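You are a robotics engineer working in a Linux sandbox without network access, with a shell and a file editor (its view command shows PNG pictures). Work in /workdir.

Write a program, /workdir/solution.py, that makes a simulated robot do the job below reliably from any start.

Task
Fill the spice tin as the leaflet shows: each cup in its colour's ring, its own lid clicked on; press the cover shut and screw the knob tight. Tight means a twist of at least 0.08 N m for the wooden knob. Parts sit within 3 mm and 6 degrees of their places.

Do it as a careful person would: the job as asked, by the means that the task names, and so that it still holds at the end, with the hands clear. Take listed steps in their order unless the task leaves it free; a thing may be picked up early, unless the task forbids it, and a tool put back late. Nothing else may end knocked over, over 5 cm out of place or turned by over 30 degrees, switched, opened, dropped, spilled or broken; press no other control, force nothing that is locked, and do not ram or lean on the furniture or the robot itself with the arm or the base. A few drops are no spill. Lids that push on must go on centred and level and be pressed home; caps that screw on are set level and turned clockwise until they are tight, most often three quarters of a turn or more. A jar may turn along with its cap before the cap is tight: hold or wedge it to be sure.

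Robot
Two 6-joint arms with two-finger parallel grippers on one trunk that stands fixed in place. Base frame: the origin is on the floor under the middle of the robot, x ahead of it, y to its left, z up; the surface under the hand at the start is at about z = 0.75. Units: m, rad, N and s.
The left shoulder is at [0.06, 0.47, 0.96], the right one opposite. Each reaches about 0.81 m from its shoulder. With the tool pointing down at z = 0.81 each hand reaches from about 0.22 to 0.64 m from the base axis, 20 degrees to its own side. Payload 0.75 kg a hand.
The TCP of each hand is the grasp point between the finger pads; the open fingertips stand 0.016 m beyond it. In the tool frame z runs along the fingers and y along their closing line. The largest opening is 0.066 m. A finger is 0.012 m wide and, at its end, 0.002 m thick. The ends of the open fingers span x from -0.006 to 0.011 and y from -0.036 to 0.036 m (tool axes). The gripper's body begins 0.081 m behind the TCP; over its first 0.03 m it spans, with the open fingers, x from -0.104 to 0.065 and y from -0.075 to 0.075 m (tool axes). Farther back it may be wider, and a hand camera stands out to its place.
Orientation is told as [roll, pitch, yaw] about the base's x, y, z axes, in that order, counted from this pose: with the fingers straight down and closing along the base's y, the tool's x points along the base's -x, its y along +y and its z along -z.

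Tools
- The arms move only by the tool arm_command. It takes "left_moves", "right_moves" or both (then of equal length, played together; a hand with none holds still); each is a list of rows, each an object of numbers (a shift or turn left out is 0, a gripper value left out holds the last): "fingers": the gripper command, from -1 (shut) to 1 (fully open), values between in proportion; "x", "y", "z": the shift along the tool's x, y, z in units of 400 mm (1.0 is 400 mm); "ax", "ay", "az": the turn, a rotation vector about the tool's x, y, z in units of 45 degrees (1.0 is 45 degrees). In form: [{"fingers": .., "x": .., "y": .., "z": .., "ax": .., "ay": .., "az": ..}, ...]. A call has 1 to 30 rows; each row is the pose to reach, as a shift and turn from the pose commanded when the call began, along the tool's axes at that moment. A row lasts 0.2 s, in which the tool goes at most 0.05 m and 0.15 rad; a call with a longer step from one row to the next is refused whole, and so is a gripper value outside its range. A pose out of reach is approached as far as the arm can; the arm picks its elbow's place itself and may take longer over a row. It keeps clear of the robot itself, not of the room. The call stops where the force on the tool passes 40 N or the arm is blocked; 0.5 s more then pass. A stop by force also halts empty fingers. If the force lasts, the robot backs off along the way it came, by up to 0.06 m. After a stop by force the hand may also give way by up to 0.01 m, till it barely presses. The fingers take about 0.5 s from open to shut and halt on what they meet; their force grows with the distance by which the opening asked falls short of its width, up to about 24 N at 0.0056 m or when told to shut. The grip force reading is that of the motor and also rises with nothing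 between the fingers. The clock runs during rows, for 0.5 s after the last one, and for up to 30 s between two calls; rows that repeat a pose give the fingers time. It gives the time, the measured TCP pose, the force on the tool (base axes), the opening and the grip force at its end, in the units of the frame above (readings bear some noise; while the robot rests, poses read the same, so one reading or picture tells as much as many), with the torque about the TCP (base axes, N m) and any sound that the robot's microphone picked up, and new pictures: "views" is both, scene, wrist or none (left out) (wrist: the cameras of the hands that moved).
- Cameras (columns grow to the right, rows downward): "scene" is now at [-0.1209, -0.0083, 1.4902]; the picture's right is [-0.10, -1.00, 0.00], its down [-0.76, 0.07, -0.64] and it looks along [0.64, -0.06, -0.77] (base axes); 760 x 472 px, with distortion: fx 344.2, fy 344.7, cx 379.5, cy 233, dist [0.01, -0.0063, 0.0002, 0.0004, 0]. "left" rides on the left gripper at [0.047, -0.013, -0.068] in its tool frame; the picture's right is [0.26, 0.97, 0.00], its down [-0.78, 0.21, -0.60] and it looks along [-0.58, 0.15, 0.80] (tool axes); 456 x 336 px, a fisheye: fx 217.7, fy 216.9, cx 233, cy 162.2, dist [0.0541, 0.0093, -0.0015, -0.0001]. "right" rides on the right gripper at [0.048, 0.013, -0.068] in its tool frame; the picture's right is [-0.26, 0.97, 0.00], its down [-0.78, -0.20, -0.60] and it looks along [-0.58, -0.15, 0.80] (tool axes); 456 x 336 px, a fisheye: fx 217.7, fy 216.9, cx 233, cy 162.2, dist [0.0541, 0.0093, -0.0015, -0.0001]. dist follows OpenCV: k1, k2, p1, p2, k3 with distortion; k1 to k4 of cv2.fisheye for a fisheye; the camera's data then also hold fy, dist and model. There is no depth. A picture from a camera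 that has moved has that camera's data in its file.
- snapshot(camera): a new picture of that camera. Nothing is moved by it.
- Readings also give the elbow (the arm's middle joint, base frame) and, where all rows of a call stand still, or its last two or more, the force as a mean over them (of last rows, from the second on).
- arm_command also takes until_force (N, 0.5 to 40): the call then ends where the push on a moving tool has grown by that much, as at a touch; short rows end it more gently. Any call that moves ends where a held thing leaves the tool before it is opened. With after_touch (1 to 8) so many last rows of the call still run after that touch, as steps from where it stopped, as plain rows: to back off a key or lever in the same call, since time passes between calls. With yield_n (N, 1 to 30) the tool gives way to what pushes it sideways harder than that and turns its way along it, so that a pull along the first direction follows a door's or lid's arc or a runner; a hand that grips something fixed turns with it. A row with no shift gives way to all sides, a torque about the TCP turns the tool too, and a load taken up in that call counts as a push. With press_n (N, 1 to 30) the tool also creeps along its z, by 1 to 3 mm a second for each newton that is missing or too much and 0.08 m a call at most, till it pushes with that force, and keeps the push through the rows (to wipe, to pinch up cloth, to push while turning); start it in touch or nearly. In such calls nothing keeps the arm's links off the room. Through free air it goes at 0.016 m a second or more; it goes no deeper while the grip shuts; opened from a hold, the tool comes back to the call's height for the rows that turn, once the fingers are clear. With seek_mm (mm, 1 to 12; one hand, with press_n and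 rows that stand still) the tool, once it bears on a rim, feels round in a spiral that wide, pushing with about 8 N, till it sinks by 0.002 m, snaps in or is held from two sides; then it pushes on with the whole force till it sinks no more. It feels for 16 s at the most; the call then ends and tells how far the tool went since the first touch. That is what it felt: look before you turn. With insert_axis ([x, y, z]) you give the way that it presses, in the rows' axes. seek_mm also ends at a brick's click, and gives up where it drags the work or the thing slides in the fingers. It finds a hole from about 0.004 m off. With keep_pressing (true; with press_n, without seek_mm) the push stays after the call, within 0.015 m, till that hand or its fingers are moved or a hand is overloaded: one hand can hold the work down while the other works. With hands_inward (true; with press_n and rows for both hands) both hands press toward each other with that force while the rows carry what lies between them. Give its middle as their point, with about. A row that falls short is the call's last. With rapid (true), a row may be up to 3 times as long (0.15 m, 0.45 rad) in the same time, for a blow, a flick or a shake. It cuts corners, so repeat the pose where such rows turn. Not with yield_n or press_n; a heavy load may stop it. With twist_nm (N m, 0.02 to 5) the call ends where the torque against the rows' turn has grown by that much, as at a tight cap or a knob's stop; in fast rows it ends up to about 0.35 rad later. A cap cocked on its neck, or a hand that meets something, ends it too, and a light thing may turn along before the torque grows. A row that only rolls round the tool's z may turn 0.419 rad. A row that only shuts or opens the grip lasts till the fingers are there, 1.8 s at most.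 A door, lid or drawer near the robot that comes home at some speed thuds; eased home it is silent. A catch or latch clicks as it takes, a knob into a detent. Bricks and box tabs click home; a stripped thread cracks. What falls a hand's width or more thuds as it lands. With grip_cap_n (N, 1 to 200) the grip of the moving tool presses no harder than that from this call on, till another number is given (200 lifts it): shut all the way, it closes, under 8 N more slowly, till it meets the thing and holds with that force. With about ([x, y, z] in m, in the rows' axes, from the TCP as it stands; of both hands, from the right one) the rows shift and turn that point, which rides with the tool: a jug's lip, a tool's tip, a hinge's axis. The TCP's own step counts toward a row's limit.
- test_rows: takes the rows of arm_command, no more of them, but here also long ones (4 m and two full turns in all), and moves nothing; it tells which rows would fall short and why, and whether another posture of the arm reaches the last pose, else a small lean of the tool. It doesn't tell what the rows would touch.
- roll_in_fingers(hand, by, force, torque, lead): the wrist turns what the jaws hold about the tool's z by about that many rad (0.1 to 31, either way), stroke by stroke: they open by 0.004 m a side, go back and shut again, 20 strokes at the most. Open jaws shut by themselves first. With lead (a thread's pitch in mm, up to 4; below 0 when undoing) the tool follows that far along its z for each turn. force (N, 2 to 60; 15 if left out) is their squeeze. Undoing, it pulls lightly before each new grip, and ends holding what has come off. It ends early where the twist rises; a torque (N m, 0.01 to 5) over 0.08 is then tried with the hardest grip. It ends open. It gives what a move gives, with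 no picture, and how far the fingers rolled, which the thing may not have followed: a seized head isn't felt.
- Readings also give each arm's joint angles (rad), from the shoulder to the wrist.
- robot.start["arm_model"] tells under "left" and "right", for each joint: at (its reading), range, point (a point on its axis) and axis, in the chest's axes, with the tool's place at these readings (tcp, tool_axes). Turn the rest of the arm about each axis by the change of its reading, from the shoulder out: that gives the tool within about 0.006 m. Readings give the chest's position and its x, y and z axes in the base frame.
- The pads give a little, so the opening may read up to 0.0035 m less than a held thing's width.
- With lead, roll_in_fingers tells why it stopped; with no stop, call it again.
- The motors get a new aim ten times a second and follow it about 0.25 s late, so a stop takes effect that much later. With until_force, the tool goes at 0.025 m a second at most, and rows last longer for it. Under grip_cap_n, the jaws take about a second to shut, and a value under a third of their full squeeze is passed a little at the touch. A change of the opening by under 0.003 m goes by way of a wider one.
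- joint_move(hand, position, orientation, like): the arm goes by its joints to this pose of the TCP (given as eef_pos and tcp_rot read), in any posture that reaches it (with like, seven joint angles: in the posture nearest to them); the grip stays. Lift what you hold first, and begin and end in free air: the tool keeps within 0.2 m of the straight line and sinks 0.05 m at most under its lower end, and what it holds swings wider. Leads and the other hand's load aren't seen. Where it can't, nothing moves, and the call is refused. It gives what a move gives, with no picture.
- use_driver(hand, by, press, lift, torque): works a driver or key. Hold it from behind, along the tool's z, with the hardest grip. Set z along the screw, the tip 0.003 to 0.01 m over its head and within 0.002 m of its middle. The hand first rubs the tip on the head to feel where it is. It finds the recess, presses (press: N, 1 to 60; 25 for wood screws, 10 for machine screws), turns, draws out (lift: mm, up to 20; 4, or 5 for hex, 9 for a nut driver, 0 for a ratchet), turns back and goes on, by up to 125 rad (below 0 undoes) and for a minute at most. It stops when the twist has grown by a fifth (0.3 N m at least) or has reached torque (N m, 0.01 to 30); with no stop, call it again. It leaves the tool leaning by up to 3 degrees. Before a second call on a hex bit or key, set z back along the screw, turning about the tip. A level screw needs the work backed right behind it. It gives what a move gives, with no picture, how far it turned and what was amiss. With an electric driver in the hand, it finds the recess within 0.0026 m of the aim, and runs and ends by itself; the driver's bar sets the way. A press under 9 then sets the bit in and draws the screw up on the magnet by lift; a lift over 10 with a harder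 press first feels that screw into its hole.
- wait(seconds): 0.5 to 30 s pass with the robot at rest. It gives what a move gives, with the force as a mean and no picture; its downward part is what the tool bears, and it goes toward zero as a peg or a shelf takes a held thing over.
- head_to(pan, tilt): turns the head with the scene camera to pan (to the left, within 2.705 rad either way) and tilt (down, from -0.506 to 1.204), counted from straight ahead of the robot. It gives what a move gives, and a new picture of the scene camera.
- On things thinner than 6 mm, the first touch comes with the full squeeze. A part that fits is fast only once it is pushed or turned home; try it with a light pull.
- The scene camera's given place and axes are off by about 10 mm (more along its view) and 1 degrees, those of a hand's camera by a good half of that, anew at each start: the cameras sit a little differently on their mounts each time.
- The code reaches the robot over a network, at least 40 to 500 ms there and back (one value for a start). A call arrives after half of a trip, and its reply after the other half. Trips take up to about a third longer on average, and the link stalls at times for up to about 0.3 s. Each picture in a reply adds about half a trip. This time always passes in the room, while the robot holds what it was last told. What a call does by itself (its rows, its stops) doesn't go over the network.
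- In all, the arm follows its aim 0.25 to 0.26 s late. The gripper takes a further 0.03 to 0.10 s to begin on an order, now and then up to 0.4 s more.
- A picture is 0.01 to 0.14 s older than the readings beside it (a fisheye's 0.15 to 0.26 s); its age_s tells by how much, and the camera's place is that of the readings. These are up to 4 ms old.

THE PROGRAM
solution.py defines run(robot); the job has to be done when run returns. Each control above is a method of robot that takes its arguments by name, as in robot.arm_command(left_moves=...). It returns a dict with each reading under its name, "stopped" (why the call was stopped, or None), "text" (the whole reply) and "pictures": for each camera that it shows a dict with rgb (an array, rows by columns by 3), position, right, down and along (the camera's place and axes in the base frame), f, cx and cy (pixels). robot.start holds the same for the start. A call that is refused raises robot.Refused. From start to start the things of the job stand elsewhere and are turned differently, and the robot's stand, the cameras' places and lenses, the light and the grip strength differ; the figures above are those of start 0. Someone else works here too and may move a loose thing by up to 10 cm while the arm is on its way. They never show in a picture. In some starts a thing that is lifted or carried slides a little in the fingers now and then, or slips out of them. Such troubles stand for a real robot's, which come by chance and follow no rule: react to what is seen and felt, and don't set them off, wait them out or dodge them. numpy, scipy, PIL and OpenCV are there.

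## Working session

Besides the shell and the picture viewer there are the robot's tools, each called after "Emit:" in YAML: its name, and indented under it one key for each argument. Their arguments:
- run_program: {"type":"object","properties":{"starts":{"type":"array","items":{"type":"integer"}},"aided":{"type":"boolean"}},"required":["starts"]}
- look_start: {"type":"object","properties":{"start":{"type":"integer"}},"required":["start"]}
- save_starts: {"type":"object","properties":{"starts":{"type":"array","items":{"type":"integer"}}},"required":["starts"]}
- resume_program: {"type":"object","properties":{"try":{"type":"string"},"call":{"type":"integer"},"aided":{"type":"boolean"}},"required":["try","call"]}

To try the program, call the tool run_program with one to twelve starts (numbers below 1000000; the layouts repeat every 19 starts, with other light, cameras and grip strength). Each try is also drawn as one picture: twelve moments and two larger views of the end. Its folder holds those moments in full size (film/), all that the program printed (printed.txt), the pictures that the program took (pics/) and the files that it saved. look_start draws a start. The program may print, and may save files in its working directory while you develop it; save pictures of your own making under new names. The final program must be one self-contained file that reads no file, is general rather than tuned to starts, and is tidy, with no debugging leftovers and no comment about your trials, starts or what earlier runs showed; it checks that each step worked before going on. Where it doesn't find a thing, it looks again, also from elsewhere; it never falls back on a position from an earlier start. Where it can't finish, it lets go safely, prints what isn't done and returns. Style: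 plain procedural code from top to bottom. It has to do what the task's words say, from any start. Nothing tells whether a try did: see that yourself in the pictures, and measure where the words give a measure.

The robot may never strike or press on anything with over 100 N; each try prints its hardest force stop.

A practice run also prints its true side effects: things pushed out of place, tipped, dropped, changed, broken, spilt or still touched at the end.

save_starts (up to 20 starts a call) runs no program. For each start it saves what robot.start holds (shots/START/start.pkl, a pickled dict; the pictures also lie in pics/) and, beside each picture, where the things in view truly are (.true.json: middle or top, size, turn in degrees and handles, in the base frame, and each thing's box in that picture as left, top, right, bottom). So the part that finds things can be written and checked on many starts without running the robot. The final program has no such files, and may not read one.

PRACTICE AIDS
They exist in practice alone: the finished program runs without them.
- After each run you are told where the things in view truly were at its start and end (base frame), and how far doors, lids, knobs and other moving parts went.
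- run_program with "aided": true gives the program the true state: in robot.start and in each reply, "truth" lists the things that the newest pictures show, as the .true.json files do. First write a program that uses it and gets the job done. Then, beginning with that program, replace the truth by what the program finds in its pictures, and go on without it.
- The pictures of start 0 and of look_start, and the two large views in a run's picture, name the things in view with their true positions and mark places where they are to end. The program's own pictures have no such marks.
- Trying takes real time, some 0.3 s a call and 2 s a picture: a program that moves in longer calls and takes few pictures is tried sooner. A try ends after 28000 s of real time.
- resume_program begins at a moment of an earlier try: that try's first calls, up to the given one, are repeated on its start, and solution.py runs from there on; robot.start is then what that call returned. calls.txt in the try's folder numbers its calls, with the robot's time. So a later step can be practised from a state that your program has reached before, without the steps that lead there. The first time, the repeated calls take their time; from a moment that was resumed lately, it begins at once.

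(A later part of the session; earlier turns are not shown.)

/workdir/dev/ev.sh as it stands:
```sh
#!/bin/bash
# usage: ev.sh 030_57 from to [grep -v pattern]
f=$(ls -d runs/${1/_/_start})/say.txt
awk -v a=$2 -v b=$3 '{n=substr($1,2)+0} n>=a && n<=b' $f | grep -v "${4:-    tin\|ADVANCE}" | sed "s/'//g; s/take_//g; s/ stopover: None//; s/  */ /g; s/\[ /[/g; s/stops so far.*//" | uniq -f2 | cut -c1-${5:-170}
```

Emit:
run_program:
  starts: [190,191,193,197,198,199,201,195,196,192,200,205]

```text
start 190: the program ran to its end; ended at 1359 s after 656 calls; force stops 0; side effects: none; picture: runs/035_start190/film.png
truly, at the start (base frame, m): green spice cup middle [0.462, 0.377, 0.776], turned -63.0 degrees; brown spice cup middle [0.604, 0.342, 0.779], turned -73.0 degrees; yellow spice cup middle [0.49, 0.11, 0.779], turned -90.0 degrees; red spice cup middle [0.33, 0.11, 0.779], turned -90.0 degrees; blue spice cup middle [0.49, 0.29, 0.779], turned -90.0 degrees; orange spice cup middle [0.41, 0.11, 0.779], turned -90.0 degrees; black spice cup middle [0.46, 0.182, 0.779], turned 34.0 degrees; brass spice spoon middle [0.57, 0.29, 0.786], turned -90.0 degrees; brass pestle middle [0.57, 0.11, 0.787], turned -90.0 degrees; green cup lid middle [0.304, -0.283, 0.764], turned -176.0 degrees; brown cup lid middle [0.33, 0.2, 0.764], turned -90.0 degrees; yellow cup lid middle [0.325, -0.49, 0.762], turned -28.0 degrees; red cup lid middle [0.33, -0.36, 0.764], turned -90.0 degrees; blue cup lid middle [0.314, 0.325, 0.764], turned -169.0 degrees; orange cup lid middle [0.451, -0.211, 0.764], turned 9.0 degrees; black cup lid middle [0.57, 0.2, 0.764], turned -90.0 degrees
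truly, at the end (base frame, m): green spice cup middle [0.447, -0.126, 0.783], turned 115.0 degrees; brown spice cup middle [0.503, -0.093, 0.783], turned -111.0 degrees; yellow spice cup middle [0.503, -0.029, 0.783], turned 13.0 degrees; red spice cup middle [0.448, 0.003, 0.783], turned -53.0 degrees; blue spice cup middle [0.393, -0.029, 0.783], turned -60.0 degrees; orange spice cup middle [0.391, -0.094, 0.783], turned -105.0 degrees; black spice cup middle [0.447, -0.061, 0.783], turned 72.0 degrees; brass pestle middle [0.405, 0.012, 0.791], turned -87.0 degrees; green cup lid middle [0.447, -0.126, 0.804], turned -138.0 degrees; brown cup lid middle [0.503, -0.093, 0.804], turned 23.0 degrees; yellow cup lid middle [0.503, -0.029, 0.804], turned -88.0 degrees; red cup lid middle [0.448, 0.003, 0.804], turned 90.0 degrees; blue cup lid middle [0.393, -0.029, 0.804], turned 64.0 degrees; black cup lid middle [0.447, -0.061, 0.804], turned -157.0 degrees; tin cover middle [0.447, -0.062, 0.833], turned 22.0 degrees; wooden knob middle [0.447, -0.062, 0.856], turned 19.0 degrees
The tin is filled, shut and screwed tight.

start 191: the program ran to its end; ended at 924 s after 578 calls; force stops 0; side effects: none; picture: runs/035_start191/film.png
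truly, at the start (base frame, m): green spice cup middle [0.31, 0.261, 0.779], turned -139.0 degrees; brown spice cup middle [0.435, 0.419, 0.777], turned 111.0 degrees; yellow spice cup middle [0.39, 0.16, 0.779], turned -90.0 degrees; red spice cup middle [0.23, 0.16, 0.779], turned -90.0 degrees; blue spice cup middle [0.39, 0.34, 0.779], turned -90.0 degrees; orange spice cup middle [0.307, 0.189, 0.779], turned -90.0 degrees; black spice cup middle [0.39, 0.25, 0.779], turned -90.0 degrees; brass spice spoon middle [0.47, 0.34, 0.786], turned -90.0 degrees; brass pestle middle [0.47, 0.16, 0.787], turned -90.0 degrees; green cup lid middle [0.23, -0.23, 0.764], turned -90.0 degrees; brown cup lid middle [0.23, 0.25, 0.764], turned -90.0 degrees; yellow cup lid middle [0.23, -0.39, 0.764], turned -90.0 degrees; red cup lid middle [0.23, -0.31, 0.764], turned -90.0 degrees; blue cup lid middle [0.288, 0.39, 0.764], turned 75.0 degrees; orange cup lid middle [0.23, -0.15, 0.764], turned -90.0 degrees; black cup lid middle [0.457, 0.222, 0.764], turned 8.0 degrees
truly, at the end (base frame, m): green spice cup middle [0.348, -0.078, 0.783], turned -123.0 degrees; brown spice cup middle [0.404, -0.046, 0.783], turned 4.0 degrees; yellow spice cup middle [0.404, 0.018, 0.783], turned -15.0 degrees; red spice cup middle [0.35, 0.05, 0.783], turned 167.0 degrees; orange spice cup middle [0.294, -0.046, 0.783], turned 120.0 degrees; black spice cup middle [0.348, -0.014, 0.783], turned 11.0 degrees; brass pestle middle [0.307, 0.06, 0.791], turned -101.0 degrees; green cup lid middle [0.348, -0.078, 0.804], turned -22.0 degrees; brown cup lid middle [0.404, -0.046, 0.804], turned 29.0 degrees; yellow cup lid middle [0.404, 0.018, 0.804], turned 149.0 degrees; red cup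 lid middle [0.35, 0.05, 0.804], turned -136.0 degrees; blue cup lid middle [0.293, 0.019, 0.804], turned 52.0 degrees; orange cup lid middle [0.294, -0.046, 0.804], turned -61.0 degrees; black cup lid middle [0.348, -0.014, 0.804], turned 84.0 degrees; tin cover middle [0.349, -0.014, 0.832], turned 171.0 degrees; wooden knob middle [0.349, -0.014, 0.854], turned 149.0 degrees
The tin is filled, shut and screwed tight.

start 193: the program ran to its end; ended at 1120 s after 670 calls; force stops 0; side effects: none; picture: runs/035_start193/film.png
truly, at the start (base frame, m): green spice cup middle [0.366, 0.422, 0.776], turned -52.0 degrees; brown spice cup middle [0.482, 0.257, 0.779], turned 29.0 degrees; yellow spice cup middle [0.49, 0.16, 0.779], turned -90.0 degrees; red spice cup middle [0.33, 0.16, 0.779], turned -90.0 degrees; blue spice cup middle [0.327, 0.293, 0.779], turned -169.0 degrees; orange spice cup middle [0.403, 0.21, 0.779], turned 165.0 degrees; black spice cup middle [0.531, 0.421, 0.777], turned 4.0 degrees; brass spice spoon middle [0.57, 0.34, 0.786], turned -90.0 degrees; brass pestle middle [0.57, 0.16, 0.787], turned -90.0 degrees; green cup lid middle [0.421, -0.184, 0.764], turned -149.0 degrees; brown cup lid middle [0.612, 0.406, 0.761], turned 100.0 degrees; yellow cup lid middle [0.309, -0.383, 0.764], turned 100.0 degrees; red cup lid middle [0.33, -0.31, 0.764], turned -90.0 degrees; blue cup lid middle [0.41, 0.34, 0.764], turned -90.0 degrees; orange cup lid middle [0.323, -0.185, 0.764], turned -175.0 degrees; black cup lid middle [0.57, 0.25, 0.764], turned -90.0 degrees
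truly, at the end (base frame, m): tin cover middle [0.446, -0.005, 0.832], turned 76.0 degrees; wooden knob middle [0.446, -0.005, 0.854], turned 122.0 degrees
wooden knob: no hand can reach it
The tin is filled, shut and screwed tight.

start 197: the program ran to its end; ended at 1048 s after 586 calls; force stops 0; side effects: none; picture: runs/035_start197/film.png
truly, at the start (base frame, m): green spice cup middle [0.337, 0.422, 0.776], turned -149.0 degrees; brown spice cup middle [0.28, 0.34, 0.779], turned -90.0 degrees; yellow spice cup middle [0.44, 0.16, 0.779], turned -90.0 degrees; red spice cup middle [0.28, 0.16, 0.779], turned -90.0 degrees; blue spice cup middle [0.433, 0.382, 0.779], turned 127.0 degrees; orange spice cup middle [0.363, 0.214, 0.779], turned 3.0 degrees; black spice cup middle [0.44, 0.25, 0.779], turned -90.0 degrees; brass spice spoon middle [0.52, 0.34, 0.786], turned -90.0 degrees; brass pestle middle [0.52, 0.16, 0.787], turned -90.0 degrees; green cup lid middle [0.28, -0.23, 0.764], turned -90.0 degrees; brown cup lid middle [0.28, 0.25, 0.764], turned -90.0 degrees; yellow cup lid middle [0.29, -0.421, 0.764], turned -171.0 degrees; red cup lid middle [0.28, -0.31, 0.764], turned -90.0 degrees; blue cup lid middle [0.529, 0.396, 0.764], turned -15.0 degrees; orange cup lid middle [0.28, -0.15, 0.764], turned -90.0 degrees; black cup lid middle [0.52, 0.25, 0.764], turned -90.0 degrees
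truly, at the end (base frame, m): green spice cup middle [0.396, -0.074, 0.783], turned -179.0 degrees; brown spice cup middle [0.452, -0.041, 0.783], turned -24.0 degrees; yellow spice cup middle [0.451, 0.023, 0.783], turned 6.0 degrees; red spice cup middle [0.396, 0.055, 0.783], turned -2.0 degrees; orange spice cup middle [0.34, -0.042, 0.783], turned -5.0 degrees; black spice cup middle [0.397, -0.008, 0.783], turned -99.0 degrees; brass spice spoon middle [0.353, -0.083, 0.79], turned -91.0 degrees; brass pestle middle [0.353, 0.065, 0.791], turned -100.0 degrees; green cup lid middle [0.396, -0.074, 0.804], turned -60.0 degrees; brown cup lid middle [0.452, -0.041, 0.804], turned 8.0 degrees; yellow cup lid middle [0.451, 0.023, 0.804], turned 129.0 degrees; red cup lid middle [0.396, 0.055, 0.804], turned -128.0 degrees; blue cup lid middle [0.34, 0.023, 0.804], turned -82.0 degrees; black cup lid middle [0.397, -0.008, 0.804], turned -97.0 degrees; tin cover middle [0.396, -0.009, 0.833], turned 67.0 degrees; wooden knob middle [0.396, -0.009, 0.856], turned -20.0 degrees
The tin is filled, shut and screwed tight.

start 198: the program ran to its end; ended at 1201 s after 622 calls; force stops 0; side effects: none; picture: runs/035_start198/film.png
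truly, at the start (base frame, m): green spice cup middle [0.39, 0.178, 0.779], turned -10.0 degrees; brown spice cup middle [0.346, 0.37, 0.777], turned -127.0 degrees; yellow spice cup middle [0.406, 0.103, 0.779], turned -153.0 degrees; red spice cup middle [0.253, 0.006, 0.779], turned 166.0 degrees; blue spice cup middle [0.437, 0.34, 0.779], turned 68.0 degrees; orange spice cup middle [0.288, 0.122, 0.779], turned 60.0 degrees; black spice cup middle [0.457, 0.235, 0.779], turned -2.0 degrees; brass spice spoon middle [0.52, 0.29, 0.786], turned -90.0 degrees; brass pestle middle [0.52, 0.11, 0.787], turned -90.0 degrees; green cup lid middle [0.28, -0.28, 0.764], turned -90.0 degrees; brown cup lid middle [0.28, 0.2, 0.764], turned -90.0 degrees; yellow cup lid middle [0.274, -0.472, 0.764], turned 66.0 degrees; red cup lid middle [0.28, -0.36, 0.764], turned -90.0 degrees; blue cup lid middle [0.29, 0.281, 0.764], turned -29.0 degrees; orange cup lid middle [0.366, -0.212, 0.764], turned 67.0 degrees; black cup lid middle [0.557, 0.364, 0.761], turned -147.0 degrees
truly, at the end (base frame, m): green spice cup middle [0.392, -0.118, 0.783], turned 95.0 degrees; brown spice cup middle [0.448, -0.086, 0.783], turned -87.0 degrees; yellow spice cup middle [0.449, -0.023, 0.783], turned 149.0 degrees; red spice cup middle [0.394, 0.01, 0.783], turned 120.0 degrees; blue spice cup middle [0.339, -0.021, 0.783], turned 46.0 degrees; orange spice cup middle [0.338, -0.085, 0.783], turned 60.0 degrees; black spice cup middle [0.393, -0.053, 0.783], turned 20.0 degrees; brass pestle middle [0.352, 0.021, 0.791], turned 98.0 degrees; green cup lid middle [0.392, -0.118, 0.804], turned -53.0 degrees; brown cup lid middle [0.448, -0.086, 0.804], turned -173.0 degrees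; yellow cup lid middle [0.449, -0.023, 0.804], turned 7.0 degrees; red cup lid middle [0.394, 0.01, 0.804], turned 97.0 degrees; blue cup lid middle [0.339, -0.021, 0.804], turned -36.0 degrees; black cup lid middle [0.393, -0.053, 0.804], turned -70.0 degrees; tin cover middle [0.393, -0.053, 0.832], turned 156.0 degrees; wooden knob middle [0.393, -0.053, 0.854], turned 149.0 degrees
The tin is filled, shut and screwed tight.

start 199: the program ran to its end; ended at 1406 s after 790 calls; force stops 0; side effects: none; picture: runs/035_start199/film.png
truly, at the start (base frame, m): green spice cup middle [0.365, 0.185, 0.779], turned -59.0 degrees; brown spice cup middle [0.287, 0.329, 0.779], turned 168.0 degrees; yellow spice cup middle [0.348, 0.11, 0.779], turned 9.0 degrees; red spice cup middle [0.28, 0.11, 0.779], turned -90.0 degrees; blue spice cup middle [0.386, 0.377, 0.776], turned 145.0 degrees; orange spice cup middle [0.523, 0.171, 0.779], turned 105.0 degrees; black spice cup middle [0.442, 0.087, 0.779], turned 30.0 degrees; brass spice spoon middle [0.52, 0.29, 0.786], turned -90.0 degrees; brass pestle middle [0.52, 0.11, 0.787], turned -90.0 degrees; green cup lid middle [0.315, -0.225, 0.764], turned 75.0 degrees; brown cup lid middle [0.28, 0.2, 0.764], turned -90.0 degrees; yellow cup lid middle [0.274, -0.465, 0.764], turned 42.0 degrees; red cup lid middle [0.28, -0.36, 0.764], turned -90.0 degrees; blue cup lid middle [0.36, 0.29, 0.764], turned -90.0 degrees; orange cup lid middle [0.489, -0.212, 0.764], turned 0.0 degrees; black cup lid middle [0.495, 0.367, 0.762], turned -64.0 degrees
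truly, at the end (base frame, m): tin cover middle [0.386, -0.064, 0.832], turned -4.0 degrees; wooden knob middle [0.386, -0.064, 0.854], turned -69.0 degrees
black lid: it is not where it was
brown lid: it does not go into its place
orange lid: it lies badly in the fingers
orange lid: it lies badly in the fingers
The tin is filled, shut and screwed tight.

start 201: the program ran to its end; ended at 587 s after 248 calls; force stops 0; side effects: none; picture: runs/035_start201/film.png
truly, at the start (base frame, m): green spice cup middle [0.253, 0.07, 0.779], turned -88.0 degrees; brown spice cup middle [0.28, 0.39, 0.779], turned -90.0 degrees; yellow spice cup middle [0.258, 0.296, 0.779], turned 93.0 degrees; red spice cup middle [0.363, 0.378, 0.779], turned 14.0 degrees; blue spice cup middle [0.484, 0.459, 0.779], turned -171.0 degrees; orange spice cup middle [0.42, 0.183, 0.779], turned 94.0 degrees; black spice cup middle [0.44, 0.3, 0.779], turned -90.0 degrees; brass spice spoon middle [0.52, 0.39, 0.786], turned -90.0 degrees; brass pestle middle [0.52, 0.21, 0.787], turned -90.0 degrees; green cup lid middle [0.28, -0.18, 0.764], turned -90.0 degrees; brown cup lid middle [0.258, 0.224, 0.764], turned 103.0 degrees; yellow cup lid middle [0.287, -0.384, 0.763], turned 74.0 degrees; red cup lid middle [0.28, -0.26, 0.764], turned -90.0 degrees; blue cup lid middle [0.334, 0.466, 0.763], turned -59.0 degrees; orange cup lid middle [0.28, -0.1, 0.764], turned -90.0 degrees; black cup lid middle [0.52, 0.3, 0.764], turned -90.0 degrees
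truly, at the end (base frame, m): green spice cup middle [0.253, 0.07, 0.779], turned -88.0 degrees; brown spice cup middle [0.28, 0.39, 0.779], turned -90.0 degrees; yellow spice cup middle [0.258, 0.296, 0.779], turned 93.0 degrees; red spice cup middle [0.363, 0.378, 0.779], turned 14.0 degrees; blue spice cup middle [0.484, 0.459, 0.779], turned -171.0 degrees; orange spice cup middle [0.42, 0.183, 0.779], turned 94.0 degrees; black spice cup middle [0.44, 0.3, 0.779], turned -90.0 degrees; brass spice spoon middle [0.52, 0.39, 0.786], turned -90.0 degrees; brass pestle middle [0.357, 0.115, 0.791], turned -5.0 degrees; green cup lid middle [0.28, -0.18, 0.764], turned -90.0 degrees; brown cup lid middle [0.258, 0.224, 0.764], turned 103.0 degrees; yellow cup lid middle [0.287, -0.384, 0.763], turned 74.0 degrees; red cup lid middle [0.28, -0.26, 0.764], turned -90.0 degrees; blue cup lid middle [0.334, 0.466, 0.763], turned -59.0 degrees; orange cup lid middle [0.28, -0.1, 0.764], turned -90.0 degrees; black cup lid middle [0.52, 0.3, 0.764], turned -90.0 degrees
brass pestle: it is not where it was
brass spoon: it is not where it was
brass spoon: it is not where it was
brass spoon: it is not where it was
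brass spoon: it is not where it was
brass spoon: it is not where it was
brass spoon: the fingers did not get hold of it
brass spoon: it is not where it was
brass spoon: it is not where it was
brass spoon: it is not where it was
brass spoon: it is not where it was
brass spoon: it is not where it was
brass spoon: the fingers did not get hold of it
Not finished: gave up on the brass spoon. Still to do: brass spoon, black cup, yellow cup, brown cup, red cup, green cup, blue cup, orange cup, black lid, yellow lid, brown lid, red lid, green lid, blue lid, orange lid, steel cover, wooden knob.

start 195: the program ran to its end; ended at 1893 s after 947 calls; force stops 0; side effects: none; picture: runs/035_start195/film.png
truly, at the start (base frame, m): green spice cup middle [0.613, 0.352, 0.779], turned 176.0 degrees; brown spice cup middle [0.309, 0.328, 0.779], turned 159.0 degrees; yellow spice cup middle [0.398, 0.092, 0.779], turned -45.0 degrees; red spice cup middle [0.308, 0.125, 0.779], turned 60.0 degrees; blue spice cup middle [0.36, 0.2, 0.779], turned 163.0 degrees; orange spice cup middle [0.525, 0.372, 0.776], turned 10.0 degrees; black spice cup middle [0.476, 0.085, 0.779], turned -180.0 degrees; brass spice spoon middle [0.57, 0.29, 0.786], turned -90.0 degrees; brass pestle middle [0.57, 0.11, 0.787], turned -90.0 degrees; green cup lid middle [0.33, -0.28, 0.764], turned -90.0 degrees; brown cup lid middle [0.49, 0.197, 0.764], turned 118.0 degrees; yellow cup lid middle [0.336, -0.451, 0.764], turned -136.0 degrees; red cup lid middle [0.33, -0.36, 0.764], turned -90.0 degrees; blue cup lid middle [0.428, 0.346, 0.764], turned -5.0 degrees; orange cup lid middle [0.33, -0.2, 0.764], turned -90.0 degrees; black cup lid middle [0.574, 0.16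, 0.764], turned -90.0 degrees
truly, at the end (base frame, m): tin cover middle [0.447, -0.059, 0.833], turned -12.0 degrees; wooden knob middle [0.664, -0.215, 0.764], turned -23.0 degrees
black lid: it does not go into its place
wooden knob: it is not where it was
wooden knob: the fingers did not get hold of it
wooden knob: the fingers did not get hold of it
wooden knob: the fingers did not get hold of it
wooden knob: it is not where it was
wooden knob: it is not where it was
wooden knob: it is not where it was
wooden knob: it is not where it was
wooden knob: it is not where it was
wooden knob: it is not where it was
wooden knob: it is not where it was
wooden knob: it is not where it was
Not finished: gave up on the wooden knob. Still to do: wooden knob.

start 196: the program ran to its end; ended at 1213 s after 670 calls; force stops 0; side effects: none; picture: runs/035_start196/film.png
truly, at the start (base frame, m): green spice cup middle [0.317, 0.32, 0.777], turned 145.0 degrees; brown spice cup middle [0.33, 0.24, 0.779], turned -90.0 degrees; yellow spice cup middle [0.5, 0.038, 0.779], turned -156.0 degrees; red spice cup middle [0.316, 0.062, 0.779], turned -84.0 degrees; blue spice cup middle [0.487, 0.322, 0.776], turned -164.0 degrees; orange spice cup middle [0.405, 0.107, 0.779], turned -24.0 degrees; black spice cup middle [0.49, 0.15, 0.779], turned -90.0 degrees; brass spice spoon middle [0.57, 0.24, 0.786], turned -90.0 degrees; brass pestle middle [0.57, 0.06, 0.787], turned -90.0 degrees; green cup lid middle [0.354, -0.318, 0.764], turned 9.0 degrees; brown cup lid middle [0.33, 0.15, 0.764], turned -90.0 degrees; yellow cup lid middle [0.327, -0.535, 0.763], turned -75.0 degrees; red cup lid middle [0.336, -0.421, 0.764], turned -47.0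 degrees; blue cup lid middle [0.596, 0.312, 0.762], turned -148.0 degrees; orange cup lid middle [0.431, -0.282, 0.764], turned 17.0 degrees; black cup lid middle [0.57, 0.15, 0.764], turned -90.0 degrees
truly, at the end (base frame, m): green spice cup middle [0.449, -0.177, 0.783], turned -58.0 degrees; blue spice cup middle [0.394, -0.081, 0.783], turned -125.0 degrees; orange spice cup middle [0.394, -0.145, 0.783], turned 148.0 degrees; black spice cup middle [0.45, -0.113, 0.783], turned -158.0 degrees; brass spice spoon middle [0.407, -0.187, 0.79], turned -90.0 degrees; brass pestle middle [0.408, -0.039, 0.791], turned 0.0 degrees; green cup lid middle [0.449, -0.177, 0.804], turned 54.0 degrees; brown cup lid middle [0.506, -0.144, 0.804], turned 145.0 degrees; yellow cup lid middle [0.505, -0.081, 0.804], turned -135.0 degrees; red cup lid middle [0.45, -0.049, 0.804], turned 164.0 degrees; blue cup lid middle [0.394, -0.081, 0.804], turned 140.0 degrees; orange cup lid middle [0.394, -0.145, 0.804], turned 10.0 degrees; black cup lid middle [0.45, -0.113, 0.804], turned -75.0 degrees; tin cover middle [0.45, -0.113, 0.832], turned -123.0 degrees; wooden knob middle [0.45, -0.113, 0.854], turned -177.0 degrees; spice tin middle [0.45, -0.113, 0.791], turned -90.0 degrees
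The tin is filled, shut and screwed tight.

start 192: the program ran to its end; ended at 1160 s after 682 calls; force stops 0; side effects: none; picture: runs/035_start192/film.png
truly, at the start (base frame, m): green spice cup middle [0.41, 0.1, 0.779], turned -90.0 degrees; brown spice cup middle [0.33, 0.19, 0.779], turned -90.0 degrees; yellow spice cup middle [0.507, 0.274, 0.776], turned -29.0 degrees; red spice cup middle [0.514, 0.011, 0.779], turned 150.0 degrees; blue spice cup middle [0.431, 0.271, 0.777], turned 2.0 degrees; orange spice cup middle [0.327, 0.031, 0.779], turned 170.0 degrees; black spice cup middle [0.49, 0.1, 0.779], turned -90.0 degrees; brass spice spoon middle [0.57, 0.19, 0.786], turned -90.0 degrees; brass pestle middle [0.57, 0.01, 0.787], turned -90.0 degrees; green cup lid middle [0.417, -0.321, 0.764], turned -137.0 degrees; brown cup lid middle [0.596, 0.251, 0.763], turned 25.0 degrees; yellow cup lid middle [0.33, -0.54, 0.764], turned -90.0 degrees; red cup lid middle [0.33, -0.46, 0.764], turned -90.0 degrees; blue cup lid middle [0.507, 0.176, 0.764], turned 6.0 degrees; orange cup lid middle [0.334, -0.333, 0.764], turned -87.0 degrees; black cup lid middle [0.588, 0.14, 0.764], turned 88.0 degrees
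truly, at the end (base frame, m): green spice cup middle [0.442, -0.228, 0.783], turned 98.0 degrees; brown spice cup middle [0.499, -0.196, 0.783], turned 149.0 degrees; yellow spice cup middle [0.499, -0.133, 0.783], turned -147.0 degrees; blue spice cup middle [0.388, -0.132, 0.783], turned -76.0 degrees; orange spice cup middle [0.388, -0.194, 0.783], turned 50.0 degrees; black spice cup middle [0.443, -0.165, 0.783], turned 14.0 degrees; brass spice spoon middle [0.4, -0.237, 0.79], turned -90.0 degrees; brass pestle middle [0.402, -0.09, 0.791], turned -9.0 degrees; green cup lid middle [0.442, -0.228, 0.804], turned -108.0 degrees; brown cup lid middle [0.499, -0.196, 0.804], turned 138.0 degrees; yellow cup lid middle [0.499, -0.133, 0.804], turned -47.0 degrees; red cup lid middle [0.445, -0.099, 0.804], turned 127.0 degrees; blue cup lid middle [0.388, -0.132, 0.804], turned -129.0 degrees; black cup lid middle [0.443, -0.165, 0.804], turned -25.0 degrees; tin cover middle [0.444, -0.164, 0.833], turned 123.0 degrees; wooden knob middle [0.444, -0.164, 0.856], turned -142.0 degrees
black cup: it lies badly in the fingers
The tin is filled, shut and screwed tight.

start 200: the program ran to its end; ended at 1592 s after 769 calls; force stops 0; side effects: none; picture: runs/035_start200/film.png
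truly, at the start (base frame, m): green spice cup middle [0.311, -0.006, 0.779], turned -85.0 degrees; brown spice cup middle [0.33, 0.19, 0.779], turned -90.0 degrees; yellow spice cup middle [0.49, 0.01, 0.779], turned -90.0 degrees; red spice cup middle [0.392, 0.186, 0.779], turned -1.0 degrees; blue spice cup middle [0.49, 0.219, 0.779], turned -33.0 degrees; orange spice cup middle [0.39, 0.032, 0.779], turned -87.0 degrees; black spice cup middle [0.49, 0.1, 0.779], turned -90.0 degrees; brass spice spoon middle [0.57, 0.19, 0.786], turned -90.0 degrees; brass pestle middle [0.57, 0.01, 0.787], turned -90.0 degrees; green cup lid middle [0.358, -0.41, 0.764], turned -49.0 degrees; brown cup lid middle [0.315, 0.101, 0.764], turned -157.0 degrees; yellow cup lid middle [0.362, -0.53, 0.764], turned 58.0 degrees; red cup lid middle [0.472, -0.306, 0.764], turned 9.0 degrees; blue cup lid middle [0.575, 0.087, 0.764], turned -46.0 degrees; orange cup lid middle [0.33, -0.3, 0.764], turned -90.0 degrees; black cup lid middle [0.593, 0.268, 0.762], turned 43.0 degrees
truly, at the end (base frame, m): green spice cup middle [0.448, -0.23, 0.783], turned 127.0 degrees; blue spice cup middle [0.393, -0.133, 0.783], turned 13.0 degrees; orange spice cup middle [0.392, -0.198, 0.783], turned 146.0 degrees; brass spice spoon middle [0.406, -0.24, 0.79], turned -91.0 degrees; green cup lid middle [0.448, -0.23, 0.804], turned 12.0 degrees; brown cup lid middle [0.503, -0.197, 0.804], turned 101.0 degrees; yellow cup lid middle [0.503, -0.134, 0.804], turned 96.0 degrees; blue cup lid middle [0.393, -0.133, 0.804], turned 175.0 degrees; orange cup lid middle [0.392, -0.198, 0.804], turned -75.0 degrees; black cup lid middle [0.448, -0.165, 0.804], turned 54.0 degrees; tin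 cover middle [0.448, -0.165, 0.833], turned -54.0 degrees; wooden knob middle [0.448, -0.165, 0.856], turned 42.0 degrees; spice tin middle [0.448, -0.166, 0.791], turned -90.0 degrees; cream work board middle [0.45, -0.16, 0.762], turned -90.0 degrees
yellow cup: it is not where it was
green cup: it does not go into its place
The tin is filled, shut and screwed tight.

start 205: the program ran to its end; ended at 1436 s after 729 calls; force stops 0; side effects: none; picture: runs/035_start205/film.png
truly, at the start (base frame, m): green spice cup middle [0.46, 0.15, 0.779], turned -90.0 degrees; brown spice cup middle [0.429, 0.322, 0.776], turned -108.0 degrees; yellow spice cup middle [0.542, 0.044, 0.779], turned 3.0 degrees; red spice cup middle [0.38, 0.06, 0.779], turned -90.0 degrees; blue spice cup middle [0.547, 0.218, 0.779], turned -2.0 degrees; orange spice cup middle [0.357, -0.02, 0.779], turned 87.0 degrees; black spice cup middle [0.586, 0.326, 0.776], turned -13.0 degrees; brass spice spoon middle [0.62, 0.24, 0.786], turned -90.0 degrees; brass pestle middle [0.62, 0.06, 0.787], turned -90.0 degrees; green cup lid middle [0.38, -0.33, 0.764], turned -90.0 degrees; brown cup lid middle [0.362, 0.235, 0.764], turned 128.0 degrees; yellow cup lid middle [0.365, -0.51, 0.764], turned -4.0 degrees; red cup lid middle [0.38, -0.41, 0.764], turned -90.0 degrees; blue cup lid middle [0.46, 0.24, 0.764], turned -90.0 degrees; orange cup lid middle [0.38, -0.25, 0.764], turned -90.0 degrees; black cup lid middle [0.565, 0.138, 0.764], turned -61.0 degrees
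truly, at the end (base frame, m): green spice cup middle [0.493, -0.182, 0.783], turned 86.0 degrees; blue spice cup middle [0.439, -0.086, 0.783], turned 35.0 degrees; orange spice cup middle [0.438, -0.15, 0.783], turned 31.0 degrees; black spice cup middle [0.494, -0.118, 0.783], turned -11.0 degrees; brass spice spoon middle [0.451, -0.193, 0.79], turned -91.0 degrees; brass pestle middle [0.452, -0.045, 0.791], turned 20.0 degrees; green cup lid middle [0.493, -0.182, 0.804], turned -37.0 degrees; brown cup lid middle [0.549, -0.152, 0.804], turned -172.0 degrees; yellow cup lid middle [0.55, -0.088, 0.804], turned 132.0 degrees; red cup lid middle [0.496, -0.055, 0.804], turned 96.0 degrees; blue cup lid middle [0.439, -0.086, 0.804], turned -32.0 degrees; orange cup lid middle [0.438, -0.15, 0.804], turned -91.0 degrees; black cup lid middle [0.494, -0.118, 0.804], turned -1.0 degrees; tin cover middle [0.494, -0.119, 0.832], turned -85.0 degrees; wooden knob middle [0.494, -0.119, 0.854], turned 137.0 degrees
The tin is filled, shut and screwed tight.
```

```bash
cd /workdir; dev/ev.sh 035_201 0 140 "    tin\|ADVANCE" 190 | head -90
```

```text
[4 13] travel right [0.339 -0.026 0.936] room 98.1 err [-0. -1. -0.6 0.6 -2.8 -0.5]
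[6 17] travel right [0.409 -0.039 0.919] room 81.0 err [-1.4 1.2 2.7 2.8 -2.2 5.4]
[8 24] travel right [0.305 0.043 0.906] room 65.7 err [2.7 0.1 2.5 7.6 0.6 2.2]
[9 24] FINGERS right [99, 99, 99, 82, 78, 71, 70, 61, 59, 48, 47, 39] [2.7 3.7 0.7 -2.1 -4.1 -7.1]
[10 30] travel right [0.482 -0.078 0.928] room 70.7 err [-2.7 0.9 1.2 -3.9 0.1 -2.9]
[12 33] travel right [0.427 -0.27 0.941] room 94.8 err [-0.1 0.2 -1.7 -0.5 2.9 6.9]
[14 36] travel right [0.237 -0.279 0.941] room 94.3 err [1.2 1. -0.5 -0.1 -4.2 -7.4]
[16 39] travel right [0.227 -0.135 0.941] room 94.9 err [1.1 -0.8 -0.5 1.7 -2.9 -9.2]
[18 44] travel right [0.32 -0.47 1. ] room 99.8 err [-0.8 1.5 -0.8 0.2 1.9 0.4]
[19 48] travel left [0.351 0.076 0.948] room 110.0 err [-1.7 0.2 0.8 4.8 -1.3 -2.2]
[21 52] travel left [0.347 0.024 0.929] room 91.9 err [0.2 -1.5 2.3 -3. -2. 3.8]
[23 58] travel left [0.401 0.091 0.929] room 89.7 err [-1.4 -3.2 0.2 -2.9 0.7 -0.2]
[24 58] FINGERS left [91, 91, 91, 91, 77, 71, 68, 67, 49, 48, 48, 47] [-3.6 3.6 2.5 -4.2 1.9 -1.6]
[25 61] travel left [0.491 0.155 0.937] room 88.9 err [-0.3 0.4 1. -2.2 0.7 -2. ]
[27 64] travel left [0.427 0.357 0.95 ] room 89.1 err [0.4 -1.8 -3. -2.7 2.3 2.8]
[29 67] travel left [0.233 0.367 0.95 ] room 102.9 err [0.9 1.6 0.4 0.6 -2.1 3.8]
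[31 70] travel left [0.233 0.218 0.95 ] room 103.5 err [-2. 0.9 -0.3 4.8 2.2 1.7]
[32 70] MAP brass-pestle [111. 348.] | brass-spoon [128. 172.] | black-cup [39. 260.] | yellow-cup [-141. 256.] | brown-cup [-121. 348.] | red-cup [-37. 340.] | green-cup [-148. 32.] | blue-
[32 70] PLAN brass-pestle {hand: left, lean: 0.0, cost: 0.01, yaw: -0.79, leave_yaw: -1.05,}
[33 94] travel left [0.51 0.385 0.872] room 44.1 err [-0.2 -3.5 0.5 -7.8 1.6 -8.5]
[34 94] locate brass-pestle False 0.39 0.39 0.30 moved [6.9 4.5 0. ] tilt [1.6 3.6]
[34 94] PRINT brass pestle: it is not where it was
[39 101] travel left [0.475 0.387 0.897] room 46.8 err [-0.4 -0.6 -1.2 4.3 5.4 -6.3]
[41 105] travel left [0.487 0.361 0.897] room 55.6 err [0.3 0.2 -0.4 0.9 -2.9 -3.6]
[43 111] travel left [0.488 0.413 0.897] room 49.7 err [-1.7 -2.8 -0. -1.5 3.8 -2.3]
[44 111] guesses 0.04 18 [0.512 0.387] 0.0 [0.532 0.371] 1.6 [0.532 0.375] 1.6 [0.532 0.407] 1.6 [0.516 0.395] 1.6
[44 111] EXAMINED brass-pestle [0.508 0.387 0.788] False 0.43 0.31 0.32 0.38 0.19 0.32 0.31 0.27 0.35 0.32 0.37 0.24 0.29 0.22 0.22
[44 111] guesses 0.14 19 [0.512 0.387] 0.0 [0.504 0.259] 0.0 [0.532 0.371] 1.6 [0.532 0.375] 1.6 [0.532 0.407] 1.6
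[45 117] travel left [0.479 0.387 0.897] room 57.5 err [1.4 2.6 1.7 1.7 -1.4 0.6]
[47 121] travel left [0.491 0.361 0.897] room 51.9 err [-1.6 0.1 -1.8 0.7 3.9 3.5]
[49 127] travel left [0.492 0.413 0.897] room 46.2 err [-1.6 -1.1 -0.1 1.1 3.2 1.7]
[50 127] guesses 0.04 19 [0.512 0.387] 0.0 [0.536 0.371] 1.6 [0.532 0.407] 1.6 [0.536 0.375] 1.6 [0.52 0.399] 1.6
[50 127] EXAMINED brass-pestle [0.512 0.387 0.788] False 0.41 0.33 0.28 0.36 0.24 0.36 0.28 0.37 0.21 0.32 0.16 0.32 0.38 0.34 0.31
[51 132] travel left [0.472 0.268 0.897] room 66.1 err [-1.2 0.9 -1.7 0.6 4.4 0.2]
[53 136] travel left [0.477 0.24 0.897] room 59.2 err [0.6 1.2 0.7 1.6 2.7 0.1]
[55 142] travel left [0.492 0.289 0.897] room 56.1 err [-0.1 -3. -0.1 -6.5 -5.5 -2.7]
[56 142] guesses 0.04 1 [0.504 0.223] 0.0
[56 142] EXAMINED brass-pestle [0.504 0.259 0.788] True 0.38 0.79 0.67 [0.516 0.208 0.759] tilt 0.00
[56 142] PLAN brass-pestle {hand: left, lean: 0.5, cost: 0.93, yaw: 0.39, leave_yaw: 1.83,}
[57 150] travel left [0.513 0.207 0.871] room 37.8 err [-0.5 0.6 1.4 -5. 5.4 4. ]
[58 150] locate brass-pestle True 0.80 0.80 moved [-0. -0.3 0. ] tilt [-0.6 2.1]
[61 154] grasped brass-pestle tool [514.1 206.3 823.5] F [1.06, -1.02, 3.55] T [0.06, 0.14, 0.02] gap 13.0
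[63 156] in hand brass-pestle KEPT 0.84/0.81 63 slid [-2.7 0. 2.5 1.7 -28.7 -0.7] near [-0.4 -0. 0.2 -1.6 -1. 0.3] gap 12.8
[63 156] held seat [162.1 95.3 70.2] tilt [0.3 -1.3]
[64 161] travel left [0.355 0.109 0.902] room 13.9 err [2.1 -1.1 -0.5 3. -4.6 3.9]
[65 161] in hand brass-pestle KEPT 0.89/0.87 67 slid [-1.1 -0.1 1.2 3.5 -12.8 -1.6] gap 12.8
[65 161] held seat [2. -0.5 74.3] tilt [-3.6 -3. ]
[67 163] in hand brass-pestle KEPT 0.82/0.80 61 slid [-2.3 0.1 2.3 1.8 -27.7 -0.6] gap 12.8
[67 163] held seat [1.6 -0.5 22.3] tilt [-4.8 -5. ]
[69 165] hover brass-pestle [0.1 0.5 20.6]
[72 169] lowered brass-pestle [12.8, 8.4, 0.2] snapped False tool [355.8 107.7 827.2] F [0.8, -0.1, 5.8] T [0.03, 0.16, -0.04] gap 12.8
[76 173] SEATED brass-pestle 0.76 61 seat [-0.3 0.5 0. ] tilt [5.4 2.5] snapped False
[76 173] PLAN brass-spoon {hand: left, lean: 0.4, cost: 1.07, yaw: 0.0, leave_yaw: 0.0,}
[78 184] travel left [0.524 0.213 0.87 ] room 24.6 err [-1.7 1.1 0.8 4.6 -0.6 2.3]
[79 184] locate brass-spoon False 0.28 0.28 0.32 moved [-2.7 14.4 -0.8] tilt [-0.1 0. ]
[79 184] PRINT brass spoon: it is not where it was
[84 193] travel left [0.493 0.222 0.896] room 30.1 err [1.4 -0.1 2.4 -9. -7.5 3.9]
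[86 197] travel left [0.496 0.193 0.896] room 40.6 err [0.5 0.2 1.5 4.2 -1.8 0.7]
[88 203] travel left [0.514 0.242 0.896] room 39.2 err [-1.6 -1.5 -1. -0.2 4.2 -0.1]
[89 203] guesses 0.04 10 [0.517 0.215] 0.0 [0.513 0.207] 0.0 [0.513 0.211] 0.0 [0.513 0.207] 0.0 [0.509 0.207] 0.0
[89 203] EXAMINED brass-spoon [0.524 0.211 0.787] False 0.44 0.40 0.42 0.26 0.37 0.51 0.38 0.26 0.41 0.39 0.23 0.36 0.33 0.42 0.38
[89 203] guesses 0.14 19 [0.433 0.111] 0.0 [0.433 0.115] 0.0 [0.437 0.111] 0.0 [0.437 0.107] 0.0 [0.433 0.115] 0.0
[90 211] travel left [0.406 0.129 0.917] room 54.4 err [0.1 1.3 -1. 3.6 3.2 -0.4]
[92 215] travel left [0.401 0.101 0.917] room 79.0 err [-0.8 0.9 -0.3 0.7 3.9 1.1]
[94 221] travel left [0.431 0.144 0.917] room 77.7 err [-0.2 -0.6 -1.1 0. 0.2 -0.9]
[95 221] guesses 0.04 42 [0.425 0.091] 0.0 [0.425 0.095] 0.0 [0.425 0.095] 0.0 [0.425 0.095] 0.0 [0.421 0.079] 0.0
[95 221] EXAMINED brass-spoon [0.433 0.111 0.808] True 0.42 0.41 0.41 0.37 0.44 0.47 0.41 0.52 0.53 0.36 0.38 0.37 0.46 0.57 0.51 [0.425 0.06 0.779] tilt 0.31
[95 221] PLAN brass-spoon {hand: left, lean: 0.3, cost: 0.78, yaw: 0.0, leave_yaw: 0.0,}
[96 231] travel left [0.406 0.066 0.887] room 35.8 err [-0.3 -0.5 0.5 -5.4 -0.3 2.1]
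[97 231] locate brass-spoon False 0.42 0.30 0.36 0.33 0.42 0.40 0.30 0.30 moved [3.4 -7.8 0.3] tilt [103.8 164.4]
[97 231] PRINT brass spoon: it is not where it was
[102 239] travel left [0.391 0.083 0.896] room 46.8 err [-1.3 -0.3 -0.8 1.7 -1.6 -1. ]
[104 242] travel left [0.384 0.055 0.896] room 58.0 err [0.5 1.3 2.3 -1.1 1.1 6.4]
[106 248] travel left [0.417 0.095 0.896] room 56.7 err [-0.3 -0.6 -1.2 1.8 -0.9 -3.3]
[107 248] guesses 0.04 55 [0.421 0.087] 0.0 [0.421 0.083] 0.0 [0.421 0.091] 0.0 [0.421 0.091] 0.0 [0.421 0.087] 0.0
[107 248] EXAMINED brass-spoon [0.417 0.062 0.787] False 0.35 0.46 0.40 0.37 0.36 0.46 0.32 0.35 0.54 0.35 0.36 0.46 0.45 0.38 0.37
[107 248] guesses 0.14 80 [0.457 0.103] 0.0 [0.353 0.111] 0.0 [0.357 0.111] 0.0 [0.357 0.115] 0.0 [0.353 0.111] 0.0
[108 259] travel left [0.429 0.121 0.917] room 62.7 err [-0.8 -0.4 -1.6 2. 7.8 -0.7]
[110 263] travel left [0.425 0.093 0.917] room 79.0 err [1.7 1.3 1.5 -1.1 -3.7 2.6]
[112 269] travel left [0.454 0.136 0.917] room 77.7 err [-0.1 -0.4 0.6 -3. -1.1 -2.3]
[113 269] guesses 0.04 54 [0.429 0.095] 0.0 [0.433 0.095] 0.0 [0.433 0.095] 0.0 [0.429 0.095] 0.0 [0.429 0.095] 0.0
[113 269] EXAMINED brass-spoon [0.457 0.103 0.808] True 0.38 0.46 0.36 0.54 0.45 0.45 0.47 0.52 0.49 0.44 0.57 0.55 0.47 0.41 0.44 [0.429 0.088 0.779] tilt 0.27
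[113 269] PLAN brass-spoon {hand: left, lean: 0.5, cost: 0.75, yaw: 0.0, leave_yaw: 0.0,}
[115 284] travel left [0.413 0.078 0.887] room 32.1 err [-1.1 -0.2 -0.7 -3.9 6.6 2.4]
[116 284] locate brass-spoon False 0.00 0.20 0.46 0.20 0.14 0.18 0.19 0.50 moved [-10.4 -25.8 -0.7] tilt [-0. -0.4]
[116 284] PRINT brass spoon: it is not where it was
[121 295] travel left [0.396 0.105 0.896] room 41.9 err [0.1 -0.3 -0.6 9. -5.1 -2.1]
[123 298] travel left [0.39 0.077 0.896] room 58.1 err [1.2 1.8 1.9 -3.8 5. 2.8]
[125 304] travel left [0.422 0.118 0.896] room 56.8 err [-1.5 -0.9 -1.4 -1.3 -5. -1.4]
[126 304] guesses 0.04 63 [0.425 0.091] 0.0 [0.425 0.091] 0.0 [0.425 0.091] 0.0 [0.421 0.091] 0.0 [0.421 0.091] 0.0
```

```bash
cd /workdir; grep -n "knob" runs/035_start195/say.txt | head -1; dev/ev.sh 035_195 640 950 "    tin\|ADVANCE\|travel" 190 | grep -A100 "cover" | head -100
```

```text
32:[32 70]  MAP brass-pestle [122. 166.] | brass-spoon [129. 346.] | black-cup [ 30. 144.] | yellow-cup [-50. 153.] | brown-cup [-130.  390.] | red-cup [-137.  186.] | green-cup [178. 413.] | blue-cup [-84. 261.] | orange-cup [ 86. 435.] | black-lid [127. 218.] | yellow-lid [-118. -390.] | brown-lid [ 44. 255.] | red-lid [-124. -298.] | green-lid [-123. -218.] | blue-lid [-14. 408.] | orange-lid [-122. -138.] | steel-cover [  67. -329.] | wooden-knob [-228.  263.]
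```

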